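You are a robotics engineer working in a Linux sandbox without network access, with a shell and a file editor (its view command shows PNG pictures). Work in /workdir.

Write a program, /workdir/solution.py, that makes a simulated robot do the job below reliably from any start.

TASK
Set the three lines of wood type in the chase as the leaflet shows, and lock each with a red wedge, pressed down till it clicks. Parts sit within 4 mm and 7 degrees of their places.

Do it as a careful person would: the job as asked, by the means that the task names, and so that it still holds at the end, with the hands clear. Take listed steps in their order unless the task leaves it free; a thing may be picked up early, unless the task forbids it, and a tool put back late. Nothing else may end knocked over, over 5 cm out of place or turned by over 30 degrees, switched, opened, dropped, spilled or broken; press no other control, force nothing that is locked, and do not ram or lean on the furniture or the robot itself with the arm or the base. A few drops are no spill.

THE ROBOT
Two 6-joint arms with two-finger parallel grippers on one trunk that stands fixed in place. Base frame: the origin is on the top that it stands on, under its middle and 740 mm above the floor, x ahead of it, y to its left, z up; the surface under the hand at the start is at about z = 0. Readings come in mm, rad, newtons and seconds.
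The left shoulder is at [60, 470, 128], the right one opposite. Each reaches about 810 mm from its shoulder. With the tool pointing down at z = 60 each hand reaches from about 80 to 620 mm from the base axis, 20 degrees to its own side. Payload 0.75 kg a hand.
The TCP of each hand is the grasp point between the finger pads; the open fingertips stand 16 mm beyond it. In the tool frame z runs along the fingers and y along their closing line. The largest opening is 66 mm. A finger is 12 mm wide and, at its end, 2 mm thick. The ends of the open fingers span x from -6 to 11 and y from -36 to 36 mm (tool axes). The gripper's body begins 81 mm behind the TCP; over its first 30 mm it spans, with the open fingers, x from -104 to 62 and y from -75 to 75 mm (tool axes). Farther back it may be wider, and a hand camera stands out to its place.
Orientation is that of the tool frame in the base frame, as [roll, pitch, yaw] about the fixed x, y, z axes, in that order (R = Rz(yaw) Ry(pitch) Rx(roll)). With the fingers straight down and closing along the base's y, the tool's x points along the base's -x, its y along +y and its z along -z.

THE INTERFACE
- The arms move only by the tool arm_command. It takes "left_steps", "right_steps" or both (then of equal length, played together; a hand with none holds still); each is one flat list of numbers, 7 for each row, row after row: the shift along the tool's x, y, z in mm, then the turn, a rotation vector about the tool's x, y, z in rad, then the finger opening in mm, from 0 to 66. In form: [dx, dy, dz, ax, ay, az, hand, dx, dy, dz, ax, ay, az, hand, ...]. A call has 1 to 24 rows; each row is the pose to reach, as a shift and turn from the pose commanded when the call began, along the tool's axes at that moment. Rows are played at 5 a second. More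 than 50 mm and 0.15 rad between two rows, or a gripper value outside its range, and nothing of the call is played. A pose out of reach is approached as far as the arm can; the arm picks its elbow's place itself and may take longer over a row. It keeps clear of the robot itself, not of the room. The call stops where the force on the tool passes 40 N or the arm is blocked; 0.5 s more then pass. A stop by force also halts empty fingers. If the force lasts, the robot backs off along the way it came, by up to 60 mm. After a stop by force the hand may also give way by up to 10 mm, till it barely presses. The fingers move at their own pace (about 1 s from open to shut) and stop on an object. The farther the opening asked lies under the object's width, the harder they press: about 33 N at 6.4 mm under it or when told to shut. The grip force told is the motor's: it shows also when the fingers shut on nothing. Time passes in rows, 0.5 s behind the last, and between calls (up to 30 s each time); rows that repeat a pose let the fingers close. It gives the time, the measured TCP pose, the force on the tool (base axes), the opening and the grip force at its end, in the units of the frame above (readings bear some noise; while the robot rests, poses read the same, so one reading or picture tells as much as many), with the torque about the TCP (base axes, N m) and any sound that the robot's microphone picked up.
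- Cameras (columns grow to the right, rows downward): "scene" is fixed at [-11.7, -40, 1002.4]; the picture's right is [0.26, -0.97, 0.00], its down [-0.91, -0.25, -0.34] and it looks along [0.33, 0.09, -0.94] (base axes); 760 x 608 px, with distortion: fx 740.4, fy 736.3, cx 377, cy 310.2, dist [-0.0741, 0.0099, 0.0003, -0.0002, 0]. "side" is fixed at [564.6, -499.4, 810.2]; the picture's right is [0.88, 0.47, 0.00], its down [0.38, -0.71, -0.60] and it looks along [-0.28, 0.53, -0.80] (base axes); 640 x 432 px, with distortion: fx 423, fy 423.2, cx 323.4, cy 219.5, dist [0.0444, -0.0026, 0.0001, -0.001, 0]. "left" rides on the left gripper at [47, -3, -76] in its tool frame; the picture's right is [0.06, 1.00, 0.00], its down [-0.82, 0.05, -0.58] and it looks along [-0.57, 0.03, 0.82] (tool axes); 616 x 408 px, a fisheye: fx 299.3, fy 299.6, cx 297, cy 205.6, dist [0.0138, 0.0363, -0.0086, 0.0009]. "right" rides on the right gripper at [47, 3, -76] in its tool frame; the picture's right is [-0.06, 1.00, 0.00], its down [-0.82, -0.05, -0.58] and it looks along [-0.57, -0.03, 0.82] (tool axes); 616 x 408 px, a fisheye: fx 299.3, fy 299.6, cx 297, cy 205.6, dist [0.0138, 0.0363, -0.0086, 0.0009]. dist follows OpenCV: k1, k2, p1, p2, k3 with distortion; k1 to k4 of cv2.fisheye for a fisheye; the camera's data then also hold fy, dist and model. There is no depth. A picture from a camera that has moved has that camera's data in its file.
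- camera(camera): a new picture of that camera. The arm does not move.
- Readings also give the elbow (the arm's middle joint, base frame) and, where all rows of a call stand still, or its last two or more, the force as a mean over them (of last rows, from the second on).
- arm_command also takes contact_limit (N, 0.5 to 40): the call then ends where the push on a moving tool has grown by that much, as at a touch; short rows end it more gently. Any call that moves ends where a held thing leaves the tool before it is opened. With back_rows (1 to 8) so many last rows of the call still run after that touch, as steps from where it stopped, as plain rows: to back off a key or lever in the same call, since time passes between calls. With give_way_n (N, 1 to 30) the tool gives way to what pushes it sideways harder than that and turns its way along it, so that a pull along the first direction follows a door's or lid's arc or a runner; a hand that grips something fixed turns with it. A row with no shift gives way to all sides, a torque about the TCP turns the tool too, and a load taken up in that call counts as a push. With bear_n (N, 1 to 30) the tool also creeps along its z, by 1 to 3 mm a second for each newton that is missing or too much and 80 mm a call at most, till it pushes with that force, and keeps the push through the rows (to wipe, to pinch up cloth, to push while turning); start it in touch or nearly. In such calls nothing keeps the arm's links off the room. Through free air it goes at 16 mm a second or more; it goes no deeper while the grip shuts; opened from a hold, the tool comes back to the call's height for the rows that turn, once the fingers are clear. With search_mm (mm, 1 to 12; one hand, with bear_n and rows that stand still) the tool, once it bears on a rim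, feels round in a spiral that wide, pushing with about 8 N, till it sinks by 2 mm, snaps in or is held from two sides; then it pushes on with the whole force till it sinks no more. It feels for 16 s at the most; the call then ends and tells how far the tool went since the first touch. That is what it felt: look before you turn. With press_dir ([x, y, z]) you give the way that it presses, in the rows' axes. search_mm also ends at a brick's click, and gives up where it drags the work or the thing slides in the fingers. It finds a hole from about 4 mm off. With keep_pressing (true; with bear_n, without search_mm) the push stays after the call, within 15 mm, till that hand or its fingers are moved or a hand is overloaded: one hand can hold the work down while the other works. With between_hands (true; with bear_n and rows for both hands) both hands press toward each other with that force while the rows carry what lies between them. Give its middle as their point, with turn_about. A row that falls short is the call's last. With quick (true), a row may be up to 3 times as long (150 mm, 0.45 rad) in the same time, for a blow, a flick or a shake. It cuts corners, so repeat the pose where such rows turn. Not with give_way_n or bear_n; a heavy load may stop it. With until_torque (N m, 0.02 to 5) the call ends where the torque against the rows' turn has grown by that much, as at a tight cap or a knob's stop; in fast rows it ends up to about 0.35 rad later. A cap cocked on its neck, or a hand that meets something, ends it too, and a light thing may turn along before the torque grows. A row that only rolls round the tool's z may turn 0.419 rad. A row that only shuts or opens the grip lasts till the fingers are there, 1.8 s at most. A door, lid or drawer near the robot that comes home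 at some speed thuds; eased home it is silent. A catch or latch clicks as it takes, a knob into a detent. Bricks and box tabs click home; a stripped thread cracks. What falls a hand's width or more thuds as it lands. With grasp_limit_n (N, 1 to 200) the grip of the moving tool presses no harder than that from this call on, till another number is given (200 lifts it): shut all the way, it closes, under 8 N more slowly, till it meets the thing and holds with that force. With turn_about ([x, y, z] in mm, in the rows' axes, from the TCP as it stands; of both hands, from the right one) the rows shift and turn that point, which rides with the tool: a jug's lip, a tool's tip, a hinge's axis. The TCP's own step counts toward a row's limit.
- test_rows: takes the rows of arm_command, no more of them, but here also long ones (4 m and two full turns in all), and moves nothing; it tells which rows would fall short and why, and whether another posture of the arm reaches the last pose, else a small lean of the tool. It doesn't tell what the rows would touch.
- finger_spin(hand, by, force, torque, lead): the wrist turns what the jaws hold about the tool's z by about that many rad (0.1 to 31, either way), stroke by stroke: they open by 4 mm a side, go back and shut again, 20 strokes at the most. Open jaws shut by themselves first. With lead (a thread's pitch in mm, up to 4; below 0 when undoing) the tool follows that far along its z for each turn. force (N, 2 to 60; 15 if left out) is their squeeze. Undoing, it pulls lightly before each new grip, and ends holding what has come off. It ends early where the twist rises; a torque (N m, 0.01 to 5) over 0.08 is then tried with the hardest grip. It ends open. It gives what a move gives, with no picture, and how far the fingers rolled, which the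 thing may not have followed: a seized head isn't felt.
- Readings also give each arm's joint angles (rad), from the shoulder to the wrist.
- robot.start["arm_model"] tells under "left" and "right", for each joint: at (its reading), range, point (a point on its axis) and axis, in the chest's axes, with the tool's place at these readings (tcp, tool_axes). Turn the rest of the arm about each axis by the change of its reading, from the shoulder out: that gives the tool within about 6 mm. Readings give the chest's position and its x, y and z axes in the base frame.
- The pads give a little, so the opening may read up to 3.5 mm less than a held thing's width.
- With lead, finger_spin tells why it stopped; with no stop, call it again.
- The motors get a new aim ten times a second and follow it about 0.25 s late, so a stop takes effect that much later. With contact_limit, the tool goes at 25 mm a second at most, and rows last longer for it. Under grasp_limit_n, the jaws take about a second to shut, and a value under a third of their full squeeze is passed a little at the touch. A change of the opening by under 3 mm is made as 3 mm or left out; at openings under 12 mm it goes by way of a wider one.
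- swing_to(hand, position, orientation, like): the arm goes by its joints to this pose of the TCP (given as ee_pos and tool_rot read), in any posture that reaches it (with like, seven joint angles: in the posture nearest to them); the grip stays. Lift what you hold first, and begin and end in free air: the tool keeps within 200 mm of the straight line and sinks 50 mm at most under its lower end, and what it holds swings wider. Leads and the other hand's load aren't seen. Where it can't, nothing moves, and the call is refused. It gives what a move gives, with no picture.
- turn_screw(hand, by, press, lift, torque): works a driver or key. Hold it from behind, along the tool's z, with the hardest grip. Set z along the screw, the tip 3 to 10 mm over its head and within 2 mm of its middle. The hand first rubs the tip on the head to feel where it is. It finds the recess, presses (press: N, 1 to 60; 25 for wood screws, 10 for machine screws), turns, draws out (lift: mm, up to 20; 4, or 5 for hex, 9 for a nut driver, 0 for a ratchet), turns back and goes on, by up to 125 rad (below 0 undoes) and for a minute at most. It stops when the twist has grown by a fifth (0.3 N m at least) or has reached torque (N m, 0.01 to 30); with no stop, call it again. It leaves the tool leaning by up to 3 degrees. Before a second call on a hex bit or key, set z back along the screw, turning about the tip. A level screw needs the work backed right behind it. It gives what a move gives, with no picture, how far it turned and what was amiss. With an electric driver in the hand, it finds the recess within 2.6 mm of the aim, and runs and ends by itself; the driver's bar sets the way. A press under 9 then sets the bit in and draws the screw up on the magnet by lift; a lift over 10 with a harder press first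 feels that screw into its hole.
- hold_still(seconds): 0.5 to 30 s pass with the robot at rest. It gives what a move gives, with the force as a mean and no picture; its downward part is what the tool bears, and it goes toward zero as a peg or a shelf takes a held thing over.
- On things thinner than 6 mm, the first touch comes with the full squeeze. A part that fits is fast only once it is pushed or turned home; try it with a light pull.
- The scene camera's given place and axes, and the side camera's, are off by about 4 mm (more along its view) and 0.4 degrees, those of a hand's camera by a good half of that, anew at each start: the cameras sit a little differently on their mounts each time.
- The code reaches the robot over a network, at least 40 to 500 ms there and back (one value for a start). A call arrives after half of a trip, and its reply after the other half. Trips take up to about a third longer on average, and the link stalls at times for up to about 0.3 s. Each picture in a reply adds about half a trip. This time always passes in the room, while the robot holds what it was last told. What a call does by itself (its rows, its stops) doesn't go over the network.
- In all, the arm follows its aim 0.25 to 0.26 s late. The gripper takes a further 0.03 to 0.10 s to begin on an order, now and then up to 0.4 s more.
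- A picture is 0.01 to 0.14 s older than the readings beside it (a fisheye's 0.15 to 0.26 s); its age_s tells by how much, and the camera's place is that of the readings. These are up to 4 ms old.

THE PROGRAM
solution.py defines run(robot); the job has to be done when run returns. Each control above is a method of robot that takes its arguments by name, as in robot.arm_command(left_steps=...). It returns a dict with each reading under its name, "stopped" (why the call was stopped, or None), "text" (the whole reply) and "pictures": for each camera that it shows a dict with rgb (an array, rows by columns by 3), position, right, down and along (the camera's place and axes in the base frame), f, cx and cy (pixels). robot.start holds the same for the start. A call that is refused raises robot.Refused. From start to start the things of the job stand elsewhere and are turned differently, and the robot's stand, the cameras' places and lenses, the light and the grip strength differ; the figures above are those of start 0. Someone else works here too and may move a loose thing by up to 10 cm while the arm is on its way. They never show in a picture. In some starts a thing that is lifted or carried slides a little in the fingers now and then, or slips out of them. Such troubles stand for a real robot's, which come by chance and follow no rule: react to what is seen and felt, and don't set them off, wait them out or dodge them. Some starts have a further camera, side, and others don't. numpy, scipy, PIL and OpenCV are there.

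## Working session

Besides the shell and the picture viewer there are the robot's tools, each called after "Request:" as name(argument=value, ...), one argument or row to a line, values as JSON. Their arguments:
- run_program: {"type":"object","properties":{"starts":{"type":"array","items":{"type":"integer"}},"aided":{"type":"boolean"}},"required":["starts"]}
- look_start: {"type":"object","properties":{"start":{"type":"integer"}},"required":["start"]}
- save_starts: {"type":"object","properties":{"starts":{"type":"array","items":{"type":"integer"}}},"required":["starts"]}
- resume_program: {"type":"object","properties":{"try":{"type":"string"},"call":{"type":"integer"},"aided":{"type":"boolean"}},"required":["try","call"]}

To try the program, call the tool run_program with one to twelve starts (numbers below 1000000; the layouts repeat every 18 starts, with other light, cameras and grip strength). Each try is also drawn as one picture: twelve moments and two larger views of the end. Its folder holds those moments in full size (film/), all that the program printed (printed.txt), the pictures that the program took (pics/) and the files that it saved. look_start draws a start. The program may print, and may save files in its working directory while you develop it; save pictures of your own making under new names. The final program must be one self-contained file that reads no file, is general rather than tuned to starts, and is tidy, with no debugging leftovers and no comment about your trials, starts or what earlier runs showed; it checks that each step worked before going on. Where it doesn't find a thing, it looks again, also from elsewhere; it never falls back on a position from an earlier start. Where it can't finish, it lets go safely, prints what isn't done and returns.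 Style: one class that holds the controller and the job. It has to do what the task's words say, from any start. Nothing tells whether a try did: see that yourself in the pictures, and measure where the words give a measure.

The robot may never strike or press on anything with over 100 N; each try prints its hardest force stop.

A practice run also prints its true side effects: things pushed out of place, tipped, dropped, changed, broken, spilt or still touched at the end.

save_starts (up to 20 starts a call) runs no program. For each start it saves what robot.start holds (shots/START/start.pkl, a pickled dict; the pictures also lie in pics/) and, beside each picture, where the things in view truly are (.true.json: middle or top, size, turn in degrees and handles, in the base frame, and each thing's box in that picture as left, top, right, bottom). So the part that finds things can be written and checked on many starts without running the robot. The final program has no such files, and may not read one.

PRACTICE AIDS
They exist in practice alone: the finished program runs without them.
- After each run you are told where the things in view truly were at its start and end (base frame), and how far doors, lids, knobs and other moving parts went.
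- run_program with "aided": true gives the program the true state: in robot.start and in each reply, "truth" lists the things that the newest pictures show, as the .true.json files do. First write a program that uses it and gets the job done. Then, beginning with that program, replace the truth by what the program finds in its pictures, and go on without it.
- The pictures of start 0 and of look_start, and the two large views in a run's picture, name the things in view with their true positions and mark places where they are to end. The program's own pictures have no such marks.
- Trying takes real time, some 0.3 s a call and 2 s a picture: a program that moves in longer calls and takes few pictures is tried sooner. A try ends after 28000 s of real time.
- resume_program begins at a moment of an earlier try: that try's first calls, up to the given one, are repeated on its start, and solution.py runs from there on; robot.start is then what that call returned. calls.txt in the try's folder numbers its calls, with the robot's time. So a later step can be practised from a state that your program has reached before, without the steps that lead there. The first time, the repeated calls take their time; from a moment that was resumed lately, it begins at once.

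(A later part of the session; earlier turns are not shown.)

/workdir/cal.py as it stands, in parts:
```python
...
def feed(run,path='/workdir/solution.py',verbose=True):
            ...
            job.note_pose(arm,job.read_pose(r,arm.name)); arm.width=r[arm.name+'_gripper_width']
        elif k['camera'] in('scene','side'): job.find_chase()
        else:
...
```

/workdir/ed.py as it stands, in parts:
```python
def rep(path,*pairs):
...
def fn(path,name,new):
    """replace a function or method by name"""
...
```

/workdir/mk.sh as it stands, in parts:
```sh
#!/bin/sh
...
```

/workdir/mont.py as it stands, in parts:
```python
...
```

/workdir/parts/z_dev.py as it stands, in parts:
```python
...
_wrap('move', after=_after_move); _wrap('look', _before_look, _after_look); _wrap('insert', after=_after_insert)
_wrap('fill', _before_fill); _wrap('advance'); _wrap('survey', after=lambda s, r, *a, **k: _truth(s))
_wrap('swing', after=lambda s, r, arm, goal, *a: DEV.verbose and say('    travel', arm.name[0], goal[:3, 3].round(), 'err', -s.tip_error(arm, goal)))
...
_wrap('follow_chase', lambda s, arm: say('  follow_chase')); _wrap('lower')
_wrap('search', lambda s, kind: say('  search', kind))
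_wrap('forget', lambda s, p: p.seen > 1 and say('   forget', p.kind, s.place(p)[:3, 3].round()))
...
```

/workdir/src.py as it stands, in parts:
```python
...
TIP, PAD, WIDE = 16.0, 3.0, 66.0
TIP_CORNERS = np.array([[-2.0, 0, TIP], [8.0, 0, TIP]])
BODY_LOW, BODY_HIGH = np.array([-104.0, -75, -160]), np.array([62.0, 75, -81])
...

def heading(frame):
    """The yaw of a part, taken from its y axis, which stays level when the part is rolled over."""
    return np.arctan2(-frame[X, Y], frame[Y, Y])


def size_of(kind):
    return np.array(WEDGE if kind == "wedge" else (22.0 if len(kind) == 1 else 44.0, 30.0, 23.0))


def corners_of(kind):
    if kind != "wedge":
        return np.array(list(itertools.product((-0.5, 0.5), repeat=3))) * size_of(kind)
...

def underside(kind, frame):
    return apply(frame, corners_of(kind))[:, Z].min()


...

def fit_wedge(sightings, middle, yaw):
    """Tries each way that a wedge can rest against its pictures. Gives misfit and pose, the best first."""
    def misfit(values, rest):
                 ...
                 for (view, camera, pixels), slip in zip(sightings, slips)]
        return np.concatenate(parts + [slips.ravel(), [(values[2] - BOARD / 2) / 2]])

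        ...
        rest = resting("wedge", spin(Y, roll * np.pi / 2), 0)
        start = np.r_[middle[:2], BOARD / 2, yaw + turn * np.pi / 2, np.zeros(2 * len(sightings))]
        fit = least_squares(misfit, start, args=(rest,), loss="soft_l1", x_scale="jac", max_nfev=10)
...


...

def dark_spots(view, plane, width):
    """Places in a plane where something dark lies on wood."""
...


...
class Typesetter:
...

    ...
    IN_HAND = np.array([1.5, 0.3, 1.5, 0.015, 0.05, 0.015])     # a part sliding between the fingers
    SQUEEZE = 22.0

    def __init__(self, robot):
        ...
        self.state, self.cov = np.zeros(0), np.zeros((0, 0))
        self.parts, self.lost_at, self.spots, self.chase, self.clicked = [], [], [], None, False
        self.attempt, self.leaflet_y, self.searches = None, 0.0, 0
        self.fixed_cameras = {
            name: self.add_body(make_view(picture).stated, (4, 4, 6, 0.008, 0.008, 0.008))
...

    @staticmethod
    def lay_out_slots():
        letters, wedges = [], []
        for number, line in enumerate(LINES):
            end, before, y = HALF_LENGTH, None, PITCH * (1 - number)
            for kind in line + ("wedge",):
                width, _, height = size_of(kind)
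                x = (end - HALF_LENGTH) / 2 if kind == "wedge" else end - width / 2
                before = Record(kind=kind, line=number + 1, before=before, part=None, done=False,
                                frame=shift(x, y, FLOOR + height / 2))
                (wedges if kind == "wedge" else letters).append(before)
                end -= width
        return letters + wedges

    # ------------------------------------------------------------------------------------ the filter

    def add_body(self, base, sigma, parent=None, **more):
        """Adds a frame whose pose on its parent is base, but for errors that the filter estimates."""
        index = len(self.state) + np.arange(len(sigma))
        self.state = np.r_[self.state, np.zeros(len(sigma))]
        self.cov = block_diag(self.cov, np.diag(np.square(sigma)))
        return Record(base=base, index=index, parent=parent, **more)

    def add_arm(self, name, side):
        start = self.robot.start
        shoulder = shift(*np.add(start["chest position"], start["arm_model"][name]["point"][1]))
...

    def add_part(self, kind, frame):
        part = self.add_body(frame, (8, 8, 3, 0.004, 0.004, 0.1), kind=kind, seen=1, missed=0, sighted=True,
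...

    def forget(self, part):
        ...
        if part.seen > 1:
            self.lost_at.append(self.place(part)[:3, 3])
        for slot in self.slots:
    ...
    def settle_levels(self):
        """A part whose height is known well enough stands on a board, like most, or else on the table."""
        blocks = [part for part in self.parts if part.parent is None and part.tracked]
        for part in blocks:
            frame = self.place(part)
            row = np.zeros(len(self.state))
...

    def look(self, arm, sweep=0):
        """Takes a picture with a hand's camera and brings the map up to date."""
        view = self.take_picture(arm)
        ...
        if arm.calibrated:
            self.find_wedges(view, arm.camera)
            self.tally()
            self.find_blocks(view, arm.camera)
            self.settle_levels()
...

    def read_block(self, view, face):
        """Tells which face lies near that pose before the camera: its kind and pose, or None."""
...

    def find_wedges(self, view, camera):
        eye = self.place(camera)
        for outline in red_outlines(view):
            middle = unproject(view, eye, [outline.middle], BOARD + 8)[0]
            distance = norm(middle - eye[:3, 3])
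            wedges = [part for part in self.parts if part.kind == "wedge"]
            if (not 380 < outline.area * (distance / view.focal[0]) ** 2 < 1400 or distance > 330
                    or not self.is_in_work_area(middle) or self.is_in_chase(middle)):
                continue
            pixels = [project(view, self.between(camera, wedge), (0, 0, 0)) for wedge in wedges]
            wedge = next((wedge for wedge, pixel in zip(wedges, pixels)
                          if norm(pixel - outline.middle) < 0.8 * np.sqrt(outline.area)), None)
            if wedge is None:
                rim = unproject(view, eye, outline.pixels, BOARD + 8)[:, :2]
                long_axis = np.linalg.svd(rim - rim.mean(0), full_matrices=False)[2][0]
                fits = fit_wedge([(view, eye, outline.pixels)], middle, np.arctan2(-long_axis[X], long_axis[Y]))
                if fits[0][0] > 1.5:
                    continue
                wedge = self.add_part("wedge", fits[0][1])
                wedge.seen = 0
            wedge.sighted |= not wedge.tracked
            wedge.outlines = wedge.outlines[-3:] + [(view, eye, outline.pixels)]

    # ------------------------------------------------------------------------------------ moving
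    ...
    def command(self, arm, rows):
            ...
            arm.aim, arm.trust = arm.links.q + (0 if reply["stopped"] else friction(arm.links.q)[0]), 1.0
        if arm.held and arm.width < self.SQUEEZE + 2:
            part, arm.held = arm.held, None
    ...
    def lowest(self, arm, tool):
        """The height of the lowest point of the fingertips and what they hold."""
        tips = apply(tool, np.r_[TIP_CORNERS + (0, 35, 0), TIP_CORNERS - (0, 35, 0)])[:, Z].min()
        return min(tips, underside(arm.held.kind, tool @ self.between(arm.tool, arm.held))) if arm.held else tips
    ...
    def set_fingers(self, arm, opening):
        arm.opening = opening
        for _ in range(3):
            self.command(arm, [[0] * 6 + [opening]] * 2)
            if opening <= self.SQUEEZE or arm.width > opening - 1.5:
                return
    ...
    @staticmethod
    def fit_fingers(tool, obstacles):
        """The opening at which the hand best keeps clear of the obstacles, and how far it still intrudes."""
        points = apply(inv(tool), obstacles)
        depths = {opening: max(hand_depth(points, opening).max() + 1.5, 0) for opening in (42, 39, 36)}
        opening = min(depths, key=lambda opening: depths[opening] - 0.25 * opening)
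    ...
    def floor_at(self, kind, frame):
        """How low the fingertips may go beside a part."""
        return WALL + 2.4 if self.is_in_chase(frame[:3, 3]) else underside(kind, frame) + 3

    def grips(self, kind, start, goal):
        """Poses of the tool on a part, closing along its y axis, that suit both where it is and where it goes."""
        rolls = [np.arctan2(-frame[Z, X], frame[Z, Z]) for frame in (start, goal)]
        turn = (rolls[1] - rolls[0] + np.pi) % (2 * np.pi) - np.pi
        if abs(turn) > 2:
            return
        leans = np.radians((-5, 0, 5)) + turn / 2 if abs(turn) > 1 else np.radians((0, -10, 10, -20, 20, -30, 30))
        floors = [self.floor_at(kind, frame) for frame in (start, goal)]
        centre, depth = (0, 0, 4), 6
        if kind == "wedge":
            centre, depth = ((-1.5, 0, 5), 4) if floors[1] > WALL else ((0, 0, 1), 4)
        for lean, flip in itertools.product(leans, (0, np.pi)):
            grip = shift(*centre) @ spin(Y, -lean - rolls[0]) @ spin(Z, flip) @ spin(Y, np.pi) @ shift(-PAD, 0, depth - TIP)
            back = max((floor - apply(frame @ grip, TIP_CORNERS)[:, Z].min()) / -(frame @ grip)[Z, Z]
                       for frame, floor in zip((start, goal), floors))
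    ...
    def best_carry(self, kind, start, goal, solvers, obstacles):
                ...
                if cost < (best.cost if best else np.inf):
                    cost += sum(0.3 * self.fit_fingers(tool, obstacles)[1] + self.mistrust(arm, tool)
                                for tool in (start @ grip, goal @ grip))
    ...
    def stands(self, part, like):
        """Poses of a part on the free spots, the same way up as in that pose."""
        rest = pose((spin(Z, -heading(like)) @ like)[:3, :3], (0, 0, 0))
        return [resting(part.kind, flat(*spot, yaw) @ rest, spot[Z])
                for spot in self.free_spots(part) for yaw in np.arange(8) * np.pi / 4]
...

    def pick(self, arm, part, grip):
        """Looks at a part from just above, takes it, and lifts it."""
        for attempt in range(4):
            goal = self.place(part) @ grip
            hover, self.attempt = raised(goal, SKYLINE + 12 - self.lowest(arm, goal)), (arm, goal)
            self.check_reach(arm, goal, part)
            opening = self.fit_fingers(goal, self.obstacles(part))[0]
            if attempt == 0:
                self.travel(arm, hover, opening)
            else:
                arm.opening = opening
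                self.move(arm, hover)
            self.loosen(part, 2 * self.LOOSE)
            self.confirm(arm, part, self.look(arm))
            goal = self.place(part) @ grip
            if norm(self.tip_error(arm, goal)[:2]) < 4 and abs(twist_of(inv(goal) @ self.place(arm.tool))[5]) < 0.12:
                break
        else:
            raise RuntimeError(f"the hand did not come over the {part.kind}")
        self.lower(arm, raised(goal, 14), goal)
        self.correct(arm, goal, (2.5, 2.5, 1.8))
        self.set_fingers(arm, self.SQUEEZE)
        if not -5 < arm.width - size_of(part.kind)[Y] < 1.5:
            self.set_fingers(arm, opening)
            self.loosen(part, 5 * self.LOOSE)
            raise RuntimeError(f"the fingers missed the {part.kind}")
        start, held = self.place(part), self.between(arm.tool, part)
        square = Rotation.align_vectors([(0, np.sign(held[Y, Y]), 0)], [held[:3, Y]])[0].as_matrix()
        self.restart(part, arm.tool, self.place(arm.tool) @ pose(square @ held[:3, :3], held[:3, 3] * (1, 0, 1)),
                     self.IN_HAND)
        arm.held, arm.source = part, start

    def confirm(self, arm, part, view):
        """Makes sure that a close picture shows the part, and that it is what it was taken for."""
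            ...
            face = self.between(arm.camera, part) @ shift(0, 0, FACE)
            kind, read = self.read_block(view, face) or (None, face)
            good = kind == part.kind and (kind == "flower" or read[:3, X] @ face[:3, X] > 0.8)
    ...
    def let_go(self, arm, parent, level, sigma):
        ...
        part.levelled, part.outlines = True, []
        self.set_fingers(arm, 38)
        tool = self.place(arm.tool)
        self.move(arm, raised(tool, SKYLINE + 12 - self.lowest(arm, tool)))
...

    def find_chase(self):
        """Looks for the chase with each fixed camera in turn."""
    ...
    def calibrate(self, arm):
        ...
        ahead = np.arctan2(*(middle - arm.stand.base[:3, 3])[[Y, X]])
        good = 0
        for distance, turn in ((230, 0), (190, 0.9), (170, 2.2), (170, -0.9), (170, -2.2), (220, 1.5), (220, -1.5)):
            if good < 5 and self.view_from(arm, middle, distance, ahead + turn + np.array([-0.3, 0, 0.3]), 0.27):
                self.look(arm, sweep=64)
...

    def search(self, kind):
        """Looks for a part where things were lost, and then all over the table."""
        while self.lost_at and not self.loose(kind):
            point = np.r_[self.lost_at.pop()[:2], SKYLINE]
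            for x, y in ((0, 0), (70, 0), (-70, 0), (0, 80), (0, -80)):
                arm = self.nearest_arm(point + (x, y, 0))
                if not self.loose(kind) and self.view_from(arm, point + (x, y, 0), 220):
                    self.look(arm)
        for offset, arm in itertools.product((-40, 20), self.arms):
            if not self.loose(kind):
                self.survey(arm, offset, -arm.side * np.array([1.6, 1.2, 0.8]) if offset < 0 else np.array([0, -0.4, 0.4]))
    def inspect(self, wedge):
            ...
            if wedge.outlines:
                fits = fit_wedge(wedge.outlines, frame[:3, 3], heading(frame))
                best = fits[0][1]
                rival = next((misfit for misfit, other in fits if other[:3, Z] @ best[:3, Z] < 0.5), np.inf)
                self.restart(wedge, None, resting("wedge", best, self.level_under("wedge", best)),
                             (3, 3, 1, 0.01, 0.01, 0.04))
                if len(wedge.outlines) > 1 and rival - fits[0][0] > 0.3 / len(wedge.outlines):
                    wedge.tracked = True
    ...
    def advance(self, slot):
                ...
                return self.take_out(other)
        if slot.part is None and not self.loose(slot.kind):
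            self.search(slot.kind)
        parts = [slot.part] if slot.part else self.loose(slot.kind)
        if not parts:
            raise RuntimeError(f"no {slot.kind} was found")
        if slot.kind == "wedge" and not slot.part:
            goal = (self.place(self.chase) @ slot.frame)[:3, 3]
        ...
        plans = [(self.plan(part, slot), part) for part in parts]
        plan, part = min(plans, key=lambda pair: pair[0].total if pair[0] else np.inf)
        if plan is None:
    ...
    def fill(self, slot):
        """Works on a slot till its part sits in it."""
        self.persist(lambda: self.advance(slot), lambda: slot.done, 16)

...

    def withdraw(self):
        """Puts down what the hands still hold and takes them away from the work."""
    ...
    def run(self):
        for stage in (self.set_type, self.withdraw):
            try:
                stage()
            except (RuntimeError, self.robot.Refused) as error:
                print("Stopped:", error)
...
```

```bash
cd /workdir; cat > tmp/e2.py <<'E'
from ed import *
fn(A,'heading','''def heading(frame):
    """The yaw of a part, taken from its y axis, or from its x axis where the y axis is upright."""
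    if abs(frame[Z, Y]) > 0.8:
        return np.arctan2(frame[Y, X], frame[X, X])
    return np.arctan2(-frame[X, Y], frame[Y, Y])


def squared(frame):
    """The turn by right angles that is nearest to that of a pose."""
    return pose(max(Rotation.create_group("O").as_matrix(), key=lambda turn: (turn * frame[:3, :3]).sum()), (0, 0, 0))
''')
rep(A,'TIP_CORNERS = np.array([[-2.0, 0, TIP], [8.0, 0, TIP]])','TIP_CORNERS = np.array(list(itertools.product((-2.0, 8.0), (-22.0, 22.0), (TIP,))))',
'''def fit_wedge(sightings, middle, yaw):''','''def fit_wedge(sightings, middle, yaw, levels):''',
'''[(values[2] - BOARD / 2) / 2]])''','''[3 * (values[2] - np.mean(levels)) / np.ptp(levels)]])''',
'''np.r_[middle[:2], BOARD / 2, yaw''','''np.r_[middle[:2], np.mean(levels), yaw''')
fn(A,'dark_spots','''def dark_spots(view, eye, height):
    """Places at that height where something dark lies on wood."""
    grid = raster(*[2.8 * (eye[Z, 3] - height)] * 2, 0.5) + (*eye[:2, 3], height)
    pixels = project(view, inv(eye), grid)
    colours = sample(view.image, pixels)
    ground = cv2.morphologyEx(colours, cv2.MORPH_CLOSE, np.ones((11, 11), np.uint8))
    wood = (colours[..., 0] > 1.05 * colours[..., 1]) & (colours[..., 0] > 1.25 * colours[..., 2])
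    dark = (colours[..., 0] < 0.65 * ground[..., 0]) & ~is_blind(view, pixels)
    ink, around = (cv2.GaussianBlur(mask.astype(np.float32), (0, 0), 3) for mask in (dark, wood & ~dark))
    peaks = (ink == cv2.dilate(ink, np.ones((7, 7), np.uint8))) & (ink > 0.16) & (around > 0.06)
    return grid[peaks][np.argsort(-ink[peaks])]


def read_block(view, face, reach):
    """Tells which face lies within reach of that pose before the camera: its kind and pose, or None."""
    matches = search_glyphs(view, face, GLYPHS, reach, np.arange(36) * np.pi / 18)[:3]
    matches = [(align_glyph(view, face, kind).score, kind, face) for score, kind, face in matches if score > 0.6]
    score, kind, face = max(matches, key=lambda match: match[0], default=(0, None, None))
    return (kind, face) if score > 0.84 else None
''')
fn(B,'read_block','')
fn(B,'find_blocks','''    def add_block(self, view, camera, kind, face, sigma):
        """Puts a block on the map, if a second look at the picture bears it out; face is its pose in the room."""
        part = self.add_part(kind, face @ shift(0, 0, -FACE), sigma)
        sight = (self.in_plain_view(view, camera, part, self.state)
                 and self.glyph_sight(view, part, inv(self.place(camera)) @ face, 2))
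        if sight:
            self.state, self.cov = self.fuse(view, camera, [sight], self.state)
        else:
            self.forget(part)

    def find_blocks(self, view, camera):
        """Looks for blocks that stand face up and are not on the map."""
        eye = self.place(camera)
        for spot in dark_spots(view, eye, BOARD + size_of("E")[Z] / 2 + FACE - 0.5):
            if (not self.is_in_work_area(spot) or self.is_known(camera, spot) or self.is_in_chase(spot)
                    or unit(eye[:3, 3] - spot)[Z] < 0.62):
                continue
            match = read_block(view, inv(eye) @ shift(*spot), 19)
            point = match and (eye @ match[1])[:3, 3]
            if match and not self.is_known(camera, point) and not self.is_in_chase(point):
                match = read_block(view, match[1], 5)
                if match:
                    self.add_block(view, camera, match[0], eye @ match[1], self.STANDING)

    def find_fallen(self, view, camera, kind, toppled):
        """Looks for a block that has fallen on the chase or, if toppled, for one that lies on its side."""
        eye, matches = self.place(camera), []
        twins = [project(view, self.between(camera, part), (0, 0, FACE)) for part in self.parts if part.kind == kind]
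        for spot in filter(self.is_in_work_area, dark_spots(view, eye, 17 if toppled else 36)):
            if toppled:
                toward = np.arctan2(*(eye[:3, 3] - spot)[[Y, X]])
                faces = [flat(*spot, toward + turn) @ spin(Y, np.pi / 2) for turn in np.linspace(-0.9, 0.9, 7)]
            else:
                faces = [shift(*spot)] if self.is_in_chase(spot, 25) else []
            for face in faces:
                angles = np.linspace(0, 2 * np.pi, 4 if toppled else 36, endpoint=False)
                score, _, face = search_glyphs(view, inv(eye) @ face, (kind,), 15, angles)[0]
                pixel, scale = project(view, face, (0, 0, 0)), pixels_per_mm(view, face)
                if (score > 0.65 and self.faces_camera(view, face) and all(norm(pixel - twin) > 12 * scale for twin in twins)
                        and not self.is_other_block(view, face, kind)):
                    matches.append((align_glyph(view, face, kind).score + 0.2 * score, eye @ face))
        score, face = max(matches, key=lambda match: match[0], default=(0, None))
        if score > 1.0:
            ray = face[:3, 3] - eye[:3, 3]
            rise = BOARD / 2 - underside(kind, face) if toppled else 0
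            face = shift(*ray * rise / ray[Z]) @ face
            self.add_block(view, camera, kind, face, self.FALLEN if self.is_in_chase(face[:3, 3], 25) else 1.5 * self.STANDING)

    @staticmethod
    def is_other_block(view, face, kind):
        return (read_block(view, face, 5) or (kind,))[0] != kind
''')
fn(B,'add_part','''    def add_part(self, kind, frame, sigma):
        part = self.add_body(frame, np.zeros(6), kind=kind, seen=1, missed=0, sighted=True, expected=True,
                             tracked=kind != "wedge", levelled=False, outlines=[])
        self.loosen(part, sigma)
        self.parts.append(part)
        return part
''')
rep(B,'''    SQUEEZE = 22.0
''','''    STANDING = np.array([8.0, 8.0, 3.0, 0.004, 0.004, 0.1])     # a part first seen on the table or a board
    FALLEN = np.array([10.0, 10.0, 10.0, 0.2, 0.2, 0.15])       # a part first seen on the chase
    SQUEEZE = 8.0                                               # how far under a part's width the fingers are sent
''',
'''        self.parts, self.lost_at, self.spots, self.chase, self.clicked = [], [], [], None, False
        self.attempt, self.leaflet_y, self.searches = None, 0.0, 0
''','''        self.parts, self.spots, self.views, self.lost_at = [], [], [], {}
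        self.chase, self.leaflet_y, self.attempt, self.clicked = None, 0.0, None, False
''',
'''            self.lost_at.append(self.place(part)[:3, 3])''','''            self.lost_at[part.kind] = self.place(part)[:3, 3]''',
'''        blocks = [part for part in self.parts if part.parent is None and part.tracked]
''','''        blocks = [part for part in self.parts
                  if part.parent is None and part.tracked and not self.is_in_chase(self.place(part)[:3, 3], 20)]
''',
'''    def look(self, arm, sweep=0):
        """Takes a picture with a hand's camera and brings the map up to date."""''',
'''    def look(self, arm, sweep=0, fallen=None, toppled=False):
        """Takes a picture with a hand's camera and brings the map up to date. A kind of part may have fallen."""''',
'''            self.find_wedges(view, arm.camera)
            self.tally()
''','''            self.find_wedges(view, arm.camera, fallen == "wedge")
            self.tally()
            if fallen in GLYPHS:
                self.find_fallen(view, arm.camera, fallen, toppled)
''',
'''    def find_wedges(self, view, camera):
        eye = self.place(camera)
        for outline in red_outlines(view):
            middle = unproject(view, eye, [outline.middle], BOARD + 8)[0]
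            distance = norm(middle - eye[:3, 3])
            wedges = [part for part in self.parts if part.kind == "wedge"]
            if (not 380 < outline.area * (distance / view.focal[0]) ** 2 < 1400 or distance > 330
                    or not self.is_in_work_area(middle) or self.is_in_chase(middle)):
                continue
''','''    def levels_at(self, point):
        """The lowest and the highest level on which a loose part may lie there."""
        return (BOARD, SKYLINE) if self.is_in_chase(point) else (0, BOARD)

    def find_wedges(self, view, camera, on_chase):
        eye, to_chase = self.place(camera), inv(self.place(self.chase))
        for outline in red_outlines(view):
            middle = unproject(view, eye, [outline.middle], BOARD + 8)[0]
            at_red_end = self.is_in_chase(middle) and apply(to_chase, middle)[X] < RED_FROM + 6
            middle = unproject(view, eye, [outline.middle], np.mean(self.levels_at(middle)) + 11)[0]
            distance = norm(middle - eye[:3, 3])
            wedges = [part for part in self.parts if part.kind == "wedge"]
            if (not 380 < outline.area * (distance / view.focal[0]) ** 2 < 1400 or distance > 330
                    or not self.is_in_work_area(middle) or at_red_end):
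                continue
''',
'''            if wedge is None:
                rim = unproject(view, eye, outline.pixels, BOARD + 8)[:, :2]
                long_axis = np.linalg.svd(rim - rim.mean(0), full_matrices=False)[2][0]
                fits = fit_wedge([(view, eye, outline.pixels)], middle, np.arctan2(-long_axis[X], long_axis[Y]))
                if fits[0][0] > 1.5:
                    continue
                wedge = self.add_part("wedge", fits[0][1])
                wedge.seen = 0
            wedge.sighted |= not wedge.tracked
            wedge.outlines = wedge.outlines[-3:] + [(view, eye, outline.pixels)]
''','''            if wedge is None and (on_chase or not self.is_in_chase(middle)):
                rim = unproject(view, eye, outline.pixels, middle[Z])[:, :2]
                x, y = np.linalg.svd(rim - rim.mean(0), full_matrices=False)[2][0]
                misfit, frame = fit_wedge([(view, eye, outline.pixels)], middle, np.arctan2(-x, y), self.levels_at(middle))[0]
                if misfit < 1.5:
                    wedge = self.add_part("wedge", frame, self.STANDING)
                    wedge.seen = 0
            if wedge and wedge.parent is None:
                wedge.sighted |= not wedge.tracked
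                wedge.outlines = wedge.outlines[-3:] + [(view, eye, outline.pixels)]
''',
'''        if arm.held and arm.width < self.SQUEEZE + 2:''','''        if arm.held and arm.width < arm.opening + 2:''',
'''        tips = apply(tool, np.r_[TIP_CORNERS + (0, 35, 0), TIP_CORNERS - (0, 35, 0)])[:, Z].min()''',
'''        tips = apply(tool, TIP_CORNERS * (1, 1.6, 1))[:, Z].min()''',
'''        arm.opening = opening
        for _ in range(3):
            self.command(arm, [[0] * 6 + [opening]] * 2)
            if opening <= self.SQUEEZE or arm.width > opening - 1.5:''','''        arm.opening = opening
        for _ in range(3):
            self.command(arm, [[0] * 6 + [opening]] * 2)
            if arm.width > opening - 1.5:''',
'''    def fit_fingers(tool, obstacles):''','''    def fit_fingers(tool, width, obstacles):''',
'''for opening in (42, 39, 36)}''','''for opening in width + np.array([12, 9, 6])}''',
'''        return WALL + 2.4 if self.is_in_chase(frame[:3, 3]) else underside(kind, frame) + 3''',
'''        return max(underside(kind, frame) + 3, WALL + 2.4 if self.is_in_chase(frame[:3, 3]) else 0)''',
'''        """Poses of the tool on a part, closing along its y axis, that suit both where it is and where it goes."""
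        rolls = [np.arctan2(-frame[Z, X], frame[Z, Z]) for frame in (start, goal)]
''','''        """Poses of the tool on a part, closing along its level y or else x axis, that suit its start and its goal."""
        across = spin(Z, np.pi / 2) if max(abs(start[Z, Y]), abs(goal[Z, Y])) > 0.7 else EYE
        rolls = [np.arctan2(-(frame @ across)[Z, X], frame[Z, Z]) for frame in (start, goal)]
''',
'''        if abs(turn) > 2:
            return''','''        if abs(turn) > 2 or max(abs((frame @ across)[Z, Y]) for frame in (start, goal)) > 0.7:
            return''',
'''        centre, depth = (0, 0, 4), 6
''','''        centre, depth = (0, 0, 4 if abs(turn) < 1 else 0), 6
''',
'''            grip = shift(*centre) @ spin(Y, -lean - rolls[0]) @ spin(Z, flip) @ spin(Y, np.pi) @ shift(-PAD, 0, depth - TIP)
''','''            grip = (across @ shift(*centre) @ spin(Y, -lean - rolls[0]) @ spin(Z, flip) @ spin(Y, np.pi)
                    @ shift(-PAD, 0, depth - TIP))
''',
'''self.fit_fingers(tool, obstacles)[1]''','''self.fit_fingers(tool, width_in(grip, kind), obstacles)[1]''',
'''        rest = pose((spin(Z, -heading(like)) @ like)[:3, :3], (0, 0, 0))
''','''        rest = squared(spin(Z, -heading(like)) @ like)
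''',
'''            kind, read = self.read_block(view, face) or (None, face)''','''            kind, read = read_block(view, face, 8) or (None, face)''',
'''        self.set_fingers(arm, 38)
''','''        self.set_fingers(arm, arm.opening + self.SQUEEZE + 8)
''',
'''                fits = fit_wedge(wedge.outlines, frame[:3, 3], heading(frame))
''','''                fits = fit_wedge(wedge.outlines, frame[:3, 3], heading(frame), self.levels_at(frame[:3, 3]))
''',
'''                self.restart(wedge, None, resting("wedge", best, self.level_under("wedge", best)),
                             (3, 3, 1, 0.01, 0.01, 0.04))
''','''                if self.is_in_chase(best[:3, 3]):
                    self.restart(wedge, None, best, 0.4 * self.FALLEN)
                else:
                    self.restart(wedge, None, resting("wedge", best, self.level_under("wedge", best)),
                                 (3, 3, 1, 0.01, 0.01, 0.04))
''')
rep(A,'''def underside(kind, frame):''','''def width_in(grip, kind):
    """How wide a part is between the fingers; grip is the tool's pose on it."""
    return round(abs(grip[:3, Y]) @ size_of(kind) + 0.1)


def underside(kind, frame):''')
fn(B,'pick','''    def pick(self, arm, part, grip):
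        """Looks at a part from just above, takes it, and lifts it."""
        width = width_in(grip, part.kind)
        for attempt in range(4):
            goal, top = self.place(part) @ grip, apply(self.place(part), corners_of(part.kind))[:, Z].max()
            hover, self.attempt = raised(goal, max(SKYLINE, top) + 12 - self.lowest(arm, goal)), (arm, goal)
            self.check_reach(arm, goal, part)
            opening = self.fit_fingers(goal, width, self.obstacles(part))[0]
            if attempt == 0:
                self.travel(arm, hover, opening)
            else:
                arm.opening = opening
                self.move(arm, hover)
            self.loosen(part, 2 * self.LOOSE)
            self.confirm(arm, part, self.look(arm))
            goal = self.place(part) @ grip
            if norm(self.tip_error(arm, goal)[:2]) < 4 and abs(twist_of(inv(goal) @ self.place(arm.tool))[5]) < 0.12:
                break
        else:
            raise RuntimeError(f"the hand did not come over the {part.kind}")
        self.lower(arm, raised(goal, 14), goal)
        self.correct(arm, goal, (2.5, 2.5, 1.8))
        self.set_fingers(arm, width - self.SQUEEZE)
        if not -5 < arm.width - width < 1.5:
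            self.set_fingers(arm, opening)
            self.loosen(part, 5 * self.LOOSE)
            raise RuntimeError(f"the fingers missed the {part.kind}")
        start, held = self.place(part), self.between(arm.tool, part)
        square = Rotation.align_vectors([(0, 1, 0)], [held[:3, :3] @ grip[:3, Y]])[0].as_matrix()
        self.restart(part, arm.tool, self.place(arm.tool) @ pose(square @ held[:3, :3], held[:3, 3] * (1, 0, 1)),
                     self.IN_HAND)
        arm.held, arm.source = part, start
''')
fn(B,'find_chase','''    def fixed_view(self, name):
        return make_view(self.robot.camera(camera=name)["pictures"][name])

    def overviews(self):
        """Pictures of the table's middle from one camera after another, each with how unsure its place is."""
        for name, camera in self.fixed_cameras.items():
            yield self.fixed_view(name), camera, 6
        for arm in self.arms:
            if self.view_from(arm, (320, 0, 0), 300):
                yield self.take_picture(arm), arm.camera, 25

    def find_chase(self):
        for view, camera, doubt in self.overviews():
            plane = inv(self.place(camera)) @ shift(300, 0, 8)
            score, frame = search_chase(view, plane, 180, np.arange(90) * np.pi / 45)
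            if score > 0.6:
                self.chase = self.add_body(raised(self.place(camera) @ frame, -8), (doubt, doubt, 0, 0, 0, 0.05))
                return self.observe(view, camera)
        raise RuntimeError("the chase was not found")
''')
rep(B,'''        good = 0
        for distance, turn''','''        good = 0
        self.take_picture(arm)
        for distance, turn''')
fn(B,'survey','''    @staticmethod
    def tour(arm, offset=0, yaws=np.array([0, -0.4, 0.4])):
        """Views that cover the table on an arm's side."""
        rows = np.arange(190, 540, 80) + offset
        return [Record(arm=arm, point=(x, (y + offset) * arm.side, SKYLINE), yaws=yaws, slant=0.2, near=False)
                for x, y in [(x, 140) for x in rows] + [(x, 370) for x in rows[::-1]]]

    def tour_round(self, point):
        """Views of a place and what lies round it: from above, and then aslant from all sides."""
        views, turns = [], np.arange(12) * np.pi / 6
        for offset in ((0, 0), (70, 0), (-70, 0), (0, 80), (0, -80)):
            views.append((np.r_[point[:2] + offset, SKYLINE], turns, 0.2))
        for distance, turn in itertools.product((0, 60), turns[[0, 3, 6, 9, 1, 4, 7, 10]]):
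            views.append((apply(flat(*point[:2], 15, turn), (0, distance, 0)), turn + np.array([0, -0.3, 0.3]), 0.75))
        return [Record(arm=self.nearest_arm(point), point=point, yaws=yaws, slant=slant, near=True)
                for point, yaws, slant in views]

    def survey(self, kind=None):
        """Takes the views that are due: those near a lost part while one is missing, others while all are."""
        wanted = sum(slot.kind == kind and slot.part is None for slot in self.slots)
        while self.views and len(self.loose(kind)) < (wanted if self.views[0].near else 1):
            view = self.views.pop(0)
            if self.view_from(view.arm, view.point, 230, view.yaws, view.slant):
                self.look(view.arm, fallen=kind if view.near else None, toppled=view.slant > 0.5)
''')
fn(B,'search','''    def search(self, kind):
        """Gives the loose parts of a kind, those on the chase before all others, and looks for missing ones."""
        if kind in self.lost_at:
            self.views = self.tour_round(self.lost_at.pop(kind)) + [view for view in self.views if not view.near]
        self.survey(kind)
        parts = self.loose(kind)
        if not parts:
            raise LookupError(f"no {kind} was found")
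        return [part for part in parts if self.is_in_chase(self.place(part)[:3, 3], 15)] or parts
''')
rep(B,'''        if slot.part is None and not self.loose(slot.kind):
            self.search(slot.kind)
        parts = [slot.part] if slot.part else self.loose(slot.kind)
        if not parts:
            raise RuntimeError(f"no {slot.kind} was found")
''','''        parts = [slot.part] if slot.part else self.search(slot.kind)
''',
'''key=lambda pair: pair[0].total if pair[0] else np.inf)''','''key=lambda pair: pair[0].total + 3 * (pair[1].seen < 2) if pair[0] else np.inf)''',
'''        self.persist(lambda: self.advance(slot), lambda: slot.done, 16)''',
'''        self.views = [view for offset, turn in ((-40, 1.2), (20, 0), (0, -1.2)) for arm in self.arms
                      for view in self.tour(arm, offset, np.array([0, -0.4, 0.4]) - turn * arm.side)]
        self.persist(lambda: self.advance(slot), lambda: slot.done, 20)''')
fn(B,'prepare','''    def park_arms(self):
        for arm in self.arms:
            self.persist(lambda: self.park(arm), lambda: arm.parked, 3)

    def prepare(self):
        """Finds the leaflet, the chase and the parts, and calibrates the arms."""
        self.park_arms()
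        view, camera = self.fixed_view("scene"), self.fixed_cameras["scene"]
        self.leaflet_y = search_leaflet(view, self.place(camera))
        self.map_free_spots(view, camera)
        self.persist(self.find_chase, lambda: self.chase is not None, 2)
        for arm in self.arms:
            self.persist(lambda: self.calibrate(arm), lambda: arm.calibrated, 2)
            self.views = self.tour(arm)
            self.persist(self.survey, lambda: not self.views, 4)
        self.map_board_spots()
''')
fn(B,'withdraw','''    def let_all_go(self):
        self.persist(self.empty_hands, lambda: not any(arm.held for arm in self.arms), 8)
''')
rep(B,'''        for stage in (self.set_type, self.withdraw):
            try:
                stage()
            except (RuntimeError, self.robot.Refused) as error:''','''        for stage in (self.set_type, self.let_all_go, self.park_arms):
            try:
                stage()
            except (RuntimeError, LookupError, self.robot.Refused) as error:''')
rep(D,"_wrap('survey', after=lambda s, r, *a, **k: _truth(s))","_wrap('map_board_spots', after=lambda s, r, *a, **k: (_truth(s), say('parts', ' '.join(sorted(p.kind for p in s.parts)), 'leaflet', s.leaflet_y)))",
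"_wrap('search', lambda s, kind: say('  search', kind))","_wrap('tour_round', lambda s, p: say('  lost', p.round())); _wrap('add_block', after=lambda s, r, v, c, kind, face, sigma: sigma is not s.STANDING and say('  fallen', kind, face[:3, 3], face[2, :3], s.parts[-1].kind, s.place(s.parts[-1])[:3, 3]))")
E
PYTHONPATH=. python3 tmp/e2.py; ./mk.sh; python3 -m pyflakes src.py 2>/dev/null | head; sed -i "s/elif k\['camera'\] in('scene','side'): job.find_chase()/elif k['camera'] in('scene','side'):\n            if f.L[f.i+2][0]=='camera' and f.L[f.i+2][1]['camera']=='scene': job.fixed_view('scene')\n            job.find_chase(); job.leaflet_y=m.search_leaflet(m.make_view(f.get(f.i)['pictures']['scene']),job.place(job.fixed_cameras['scene']))/" cal.py; cat > cal2.py <<'E'
import sys,time
from cal import *
def one(run):
    t=time.time(); m,job=feed(run,verbose=False)
    print('   ',' '.join(l.split()[0][1:]+('+' if 'chase' in l else '-') for l in m.DEV.lines if ' look ' in l), [l.split('calibrated')[1][:70] for l in m.DEV.lines if 'calibrated' in l], round(time.time()-t))
for r in sys.argv[1:]: one(r)
E
python3 cal2.py 015_start131 015_start124 014_start115 014_start119 > tmp/r0.log 2>&1 & python3 cal2.py 015_start122 014_start114 014_start118 015_start121 > tmp/r1.log 2>&1; wait; cat tmp/r0.log tmp/r1.log
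```

```text
Traceback (most recent call last):
  File "/workdir/cal2.py", line 6, in <module>
    for r in sys.argv[1:]: one(r)
                           ~~~^^^
  File "/workdir/cal2.py", line 4, in one
    t=time.time(); m,job=feed(run,verbose=False)
                         ~~~~^^^^^^^^^^^^^^^^^^^
  File "/workdir/cal.py", line 19, in feed
    else: job.look(arm,sweep=0 if arm.calibrated else 64)
          ~~~~~~~~^^^^^^^^^^^^^^^^^^^^^^^^^^^^^^^^^^^^^^^
  File "/workdir/solution.py", line 1799, in g
    if after: after(self, r, *a, **k)
              ~~~~~^^^^^^^^^^^^^^^^^^
  File "/workdir/solution.py", line 1818, in _after_look
    say('    look', arm.name[0], 'chase' * self.chase.sighted, ''.join(p.kind[0] for p in self.parts if p.sighted), 'miss:' + ''.join(p.kind[0] for p in self.parts if getattr(p, 'expected', 0) and not p.sighted), 'dtool', d,
                                 ~~~~~~~~^~~~~~~~~~~~~~~~~~~~
TypeError: can't multiply sequence by non-int of type 'numpy.bool'
Traceback (most recent call last):
  File "/workdir/cal2.py", line 6, in <module>
    for r in sys.argv[1:]: one(r)
                           ~~~^^^
  File "/workdir/cal2.py", line 4, in one
    t=time.time(); m,job=feed(run,verbose=False)
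                         ~~~~^^^^^^^^^^^^^^^^^^^
  File "/workdir/cal.py", line 19, in feed
    else: job.look(arm,sweep=0 if arm.calibrated else 64)
          ~~~~~~~~^^^^^^^^^^^^^^^^^^^^^^^^^^^^^^^^^^^^^^^
  File "/workdir/solution.py", line 1799, in g
    if after: after(self, r, *a, **k)
              ~~~~~^^^^^^^^^^^^^^^^^^
  File "/workdir/solution.py", line 1818, in _after_look
    say('    look', arm.name[0], 'chase' * self.chase.sighted, ''.join(p.kind[0] for p in self.parts if p.sighted), 'miss:' + ''.join(p.kind[0] for p in self.parts if getattr(p, 'expected', 0) and not p.sighted), 'dtool', d,
                                 ~~~~~~~~^~~~~~~~~~~~~~~~~~~~
TypeError: can't multiply sequence by non-int of type 'numpy.bool'
```

```bash
cd /workdir; sed -i "s/'chase' \* self.chase.sighted/'chase' * bool(self.chase.sighted)/" parts/z_dev.py; ./mk.sh; python3 cal2.py 015_start131 015_start124 014_start115 014_start119 > tmp/r0.log 2>&1 & python3 cal2.py 015_start122 014_start114 014_start118 015_start121 > tmp/r1.log 2>&1; wait; cat tmp/r0.log tmp/r1.log
```

```text
015_start131 A:6 A:6 C:6 E:6 E:6 E:6 E:6 F:6 G:6 L:6 P:6 R:6 R:6 T:6 T:6 U:6 fl:6 le:6 we:3 we:4 we:3
    6+ 8+ 10+ 13+ 16+ 18+ 20+ 22+ 24+ 26- 28- 30+ 32+ 34+ 36- 41+ 43+ 46+ 49+ 52+ 55+ 57+ 59+ 61+ 63+ 65- 67- 69- 71- 73- [' [ 2.4  0.6 -2.6] [-8.7 -2.8  5.6 24.4 14.4 64.6]', ' [ 0.4  2.9 -2.6] [ 12.2 -13.7   6.9 -69.7 -42.4 118.1]'] 62
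015_start124 A:6 A:6 C:6 E:6 E:6 E:6 E:6 F:6 G:6 L:6 P:6 R:6 R:0 T:6 T:6 U:6 fl:6 le:6 we:3 we:-2 we:-12
    7+ 9+ 11+ 14+ 17+ 19+ 21+ 23+ 25- 27- 29- 31- 33- 35- 37- 42+ 44+ 46+ 49+ 51+ 54+ 56+ 58+ 60- 62- 64- 66- 68- 70+ 72- [' [-1.2  1.4 -1.6] [ -3.6   1.6   5.9 -26.  -12.8 -22.2]', ' [-2.5  1.6 -0.2] [ 18.7   2.3  -2.2 -53.1 -26.   17. ]'] 58
014_start115 A:6 A:5 A:6 A:6 C:6 E:6 E:6 E:6 E:6 F:6 G:6 L:6 P:6 R:6 R:6 T:6 T:6 U:6 fl:6 le:6 we:1 we:-4 we:-2
    6+ 8+ 10+ 13+ 15+ 17+ 19+ 21+ 23- 25- 27- 29- 31+ 33+ 35- 39+ 41+ 43+ 46+ 48+ 51+ 53+ 55+ 57+ 59- 61- 63- 65- 67+ 69- [' [ 0.4 -1.6  0.1] [ 30.  -10.7  17.2 -20.6 -16.8  11. ]', ' [ 0.  -0.5 -4.2] [   2.2   -4.2    5.7   -8.2   18.7 -140.8]'] 65
014_start119 A:6 A:6 C:6 E:6 E:6 E:6 E:6 F:6 G:6 L:6 P:6 R:6 R:6 T:6 T:6 U:6 fl:6 le:6 we:-0 we:5 we:2
    6+ 8+ 10+ 13+ 15+ 17+ 19+ 21+ 23+ 25- 27- 29+ 31+ 33+ 35- 39+ 41+ 43+ 46+ 48+ 51+ 53+ 55+ 57+ 59- 61- 63- 65+ 67+ 69- [' [-2.1  0.8  0.8] [  31.1    7.1    2.1 -133.2   29.3  -41.7]', ' [-2.7 -3.7  0.8] [ 12.2   5.7  -9.8 -73.5  -7.7 -29.6]'] 71
015_start122 A:6 A:6 A:6 C:6 E:6 E:6 E:6 E:6 F:6 G:6 L:6 P:6 R:6 R:6 T:6 T:6 U:6 fl:6 le:6 we:4 we:1 we:-4
    6+ 8+ 10+ 13+ 15+ 17+ 19+ 21+ 23+ 25- 27- 29- 31- 33+ 35+ 40+ 42+ 45+ 48+ 51+ 54+ 56+ 58+ 60+ 62- 64- 66- 68- 70- 72- [' [-1.9  0.2 -0.3] [ -4.7   1.8  -6.9 -15.2  28.8 -18.4]', ' [-0.7 -2.  -0.4] [-18.4  -3.6  -4.1  31.6 -52.   48.4]'] 60
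014_start114 A:6 A:6 C:6 E:6 E:6 E:6 E:6 F:6 G:6 L:6 P:6 R:6 R:6 T:6 T:6 U:6 fl:6 le:6 we:4 we:-1 we:-5
    7+ 9+ 11+ 14+ 16+ 18+ 20+ 22+ 24- 26- 28- 30- 32- 34- 36- 40+ 42+ 44+ 47+ 49+ 52+ 54+ 56+ 58- 60- 62- 64- 66+ 68+ 70+ [' [0.8 1.5 5.8] [  41.4    2.5   -0.2 -140.8   -1.3   27. ]', ' [ 0.3 -1.3  5.4] [ 16.1   8.8  -6.7 -22.6  41.3  22.7]'] 58
014_start118 A:3 A:6 C:6 E:6 E:6 E:6 E:6 F:6 G:6 L:6 P:6 R:6 R:6 T:6 T:6 U:6 fl:6 le:7 we:1 we:4 we:3
    6+ 8+ 10+ 13+ 15+ 17+ 19+ 21+ 23+ 25- 27- 29- 31- 33+ 35- 39+ 41+ 43+ 46+ 48+ 51+ 53+ 55+ 57+ 59+ 61- 63- 65+ 67- 69+ 71- [' [0.3 1.3 5.5] [ -6.1  -2.4  -1.1  -3.5   9.9 -46. ]', ' [1.3 4.  3.3] [  8.8  -5.  -12.4 -35.1 -11.9  -7.8]'] 68
015_start121 A:6 A:6 C:6 E:6 E:0 E:6 E:6 F:6 G:6 L:6 P:6 R:6 R:6 T:6 T:6 U:6 fl:6 le:6 we:-0 we:11 we:4
    7+ 9+ 11+ 14+ 16+ 18+ 20+ 22+ 24- 26- 28- 30- 32- 34- 36- 40+ 42+ 44+ 47+ 49+ 52+ 54+ 56+ 58+ 60- 62- 64- 66+ 68+ 70- [' [0.2 0.6 2.1] [ 12.6  -0.1  -4.2   7.4 -28.8  14.8]', ' [ 1.7 -2.8  6.5] [  7.9 -17.9  16.2 -27.9 -28.5 -25.2]'] 69
```

```bash
cd /workdir; cat > gh.py <<'E'
import sys
from cal import *
import replay,cv2
from mont import mont
old=replay.load; ims=[]
def ld(p):
    m=old(p); f=m.Typesetter.add_block
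    def g(self,view,camera,kind,face,sigma):
        F=np.linalg.inv(self.place(camera))@face; n=len(self.parts); f(self,view,camera,kind,face,sigma)
        a=m.align_glyph(view,F,kind)
        if len(self.parts)>n and (a.score<.91 or kind==sys.argv[2]):
            print(m.DEV.n,kind,face[:3,3].round(),round(a.score,2),round(m.search_glyphs(view,F,(kind,),1,(0,))[0][0],2))
            x,y=m.project(view,F,(0,0,0)).round().astype(int); im=cv2.resize(cv2.getRectSubPix(view.image[...,::-1].astype(np.uint8),(80,80),(int(x),int(y))),None,fx=2,fy=2); cv2.putText(im,'%s %.2f'%(kind,a.score),(3,14),0,.5,(0,255,255),1); ims.append(im)
    m.Typesetter.add_block=g; return m
import cal; cal.load=ld
feed(sys.argv[1],verbose=False); mont(ims,10,'tmp/%s.png'%sys.argv[3])
E
python3 gh.py 014_start115 A a > tmp/r0.log & python3 gh.py 015_start122 A b > tmp/r1.log; wait; cat tmp/r0.log tmp/r1.log; python3 -c "
import cv2,numpy as np
a,b=cv2.imread('tmp/a.png'),cv2.imread('tmp/b.png'); w=max(a.shape[1],b.shape[1]); cv2.imwrite('tmp/a.png',np.vstack([np.pad(x,((0,0),(0,w-x.shape[1]),(0,0))) for x in (a,b)]))"
```

```text
23 A [ 369. -300.   28.] 0.91 0.94
31 A [ 299. -592.   28.] 0.85 0.66
53 A [448. 166.  28.] 0.88 0.89
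69 A [248. 545.  28.] 0.86 0.74
014_start115 A:6 A:5 A:6 A:6 C:6 E:6 E:6 E:6 E:6 F:6 G:6 L:6 P:6 R:6 R:6 T:6 T:6 U:6 fl:6 le:6 we:1 we:-4 we:-2
23 A [ 397. -296.   28.] 0.96 0.96
56 A [431. 122.  28.] 0.91 0.94
72 A [272. 548.  28.] 0.86 0.74
015_start122 A:6 A:6 A:6 C:6 E:6 E:6 E:6 E:6 F:6 G:6 L:6 P:6 R:6 R:6 T:6 T:6 U:6 fl:6 le:6 we:4 we:1 we:-4
```

View /workdir/tmp/a.png

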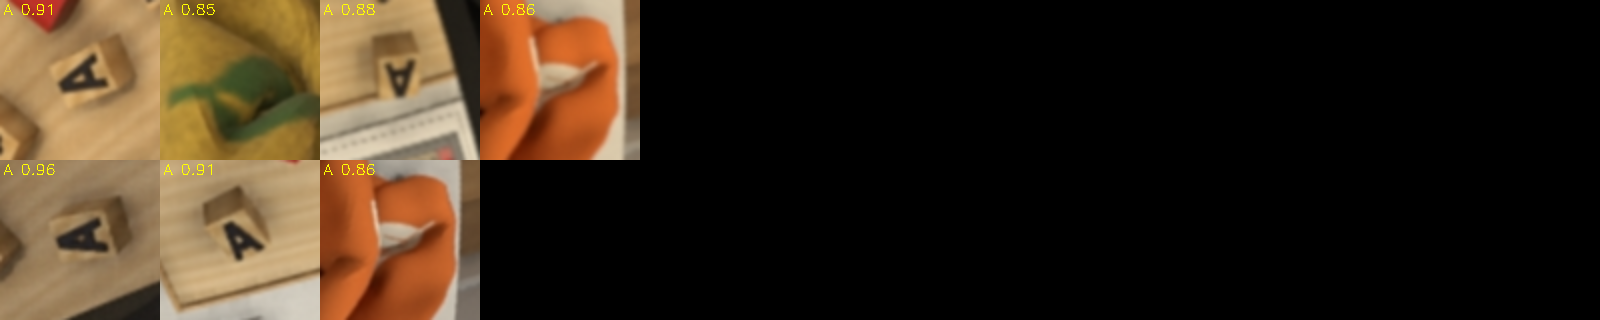

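```bash
cd /workdir; cat > tmp/e3.py <<'E'
from ed import *
rep(A,'def read_block(view, face, reach):','def read_block(view, face, reach, least=0.6):','for score, kind, face in matches if score > 0.6]','for score, kind, face in matches if score > least]')
rep(B,'match = read_block(view, match[1], 5)\n','match = read_block(view, match[1], 5, least=0.8)\n')
E
PYTHONPATH=. python3 tmp/e3.py; ./mk.sh; cp src.py tmp/src_v4.py
```

```text
(no output)
```

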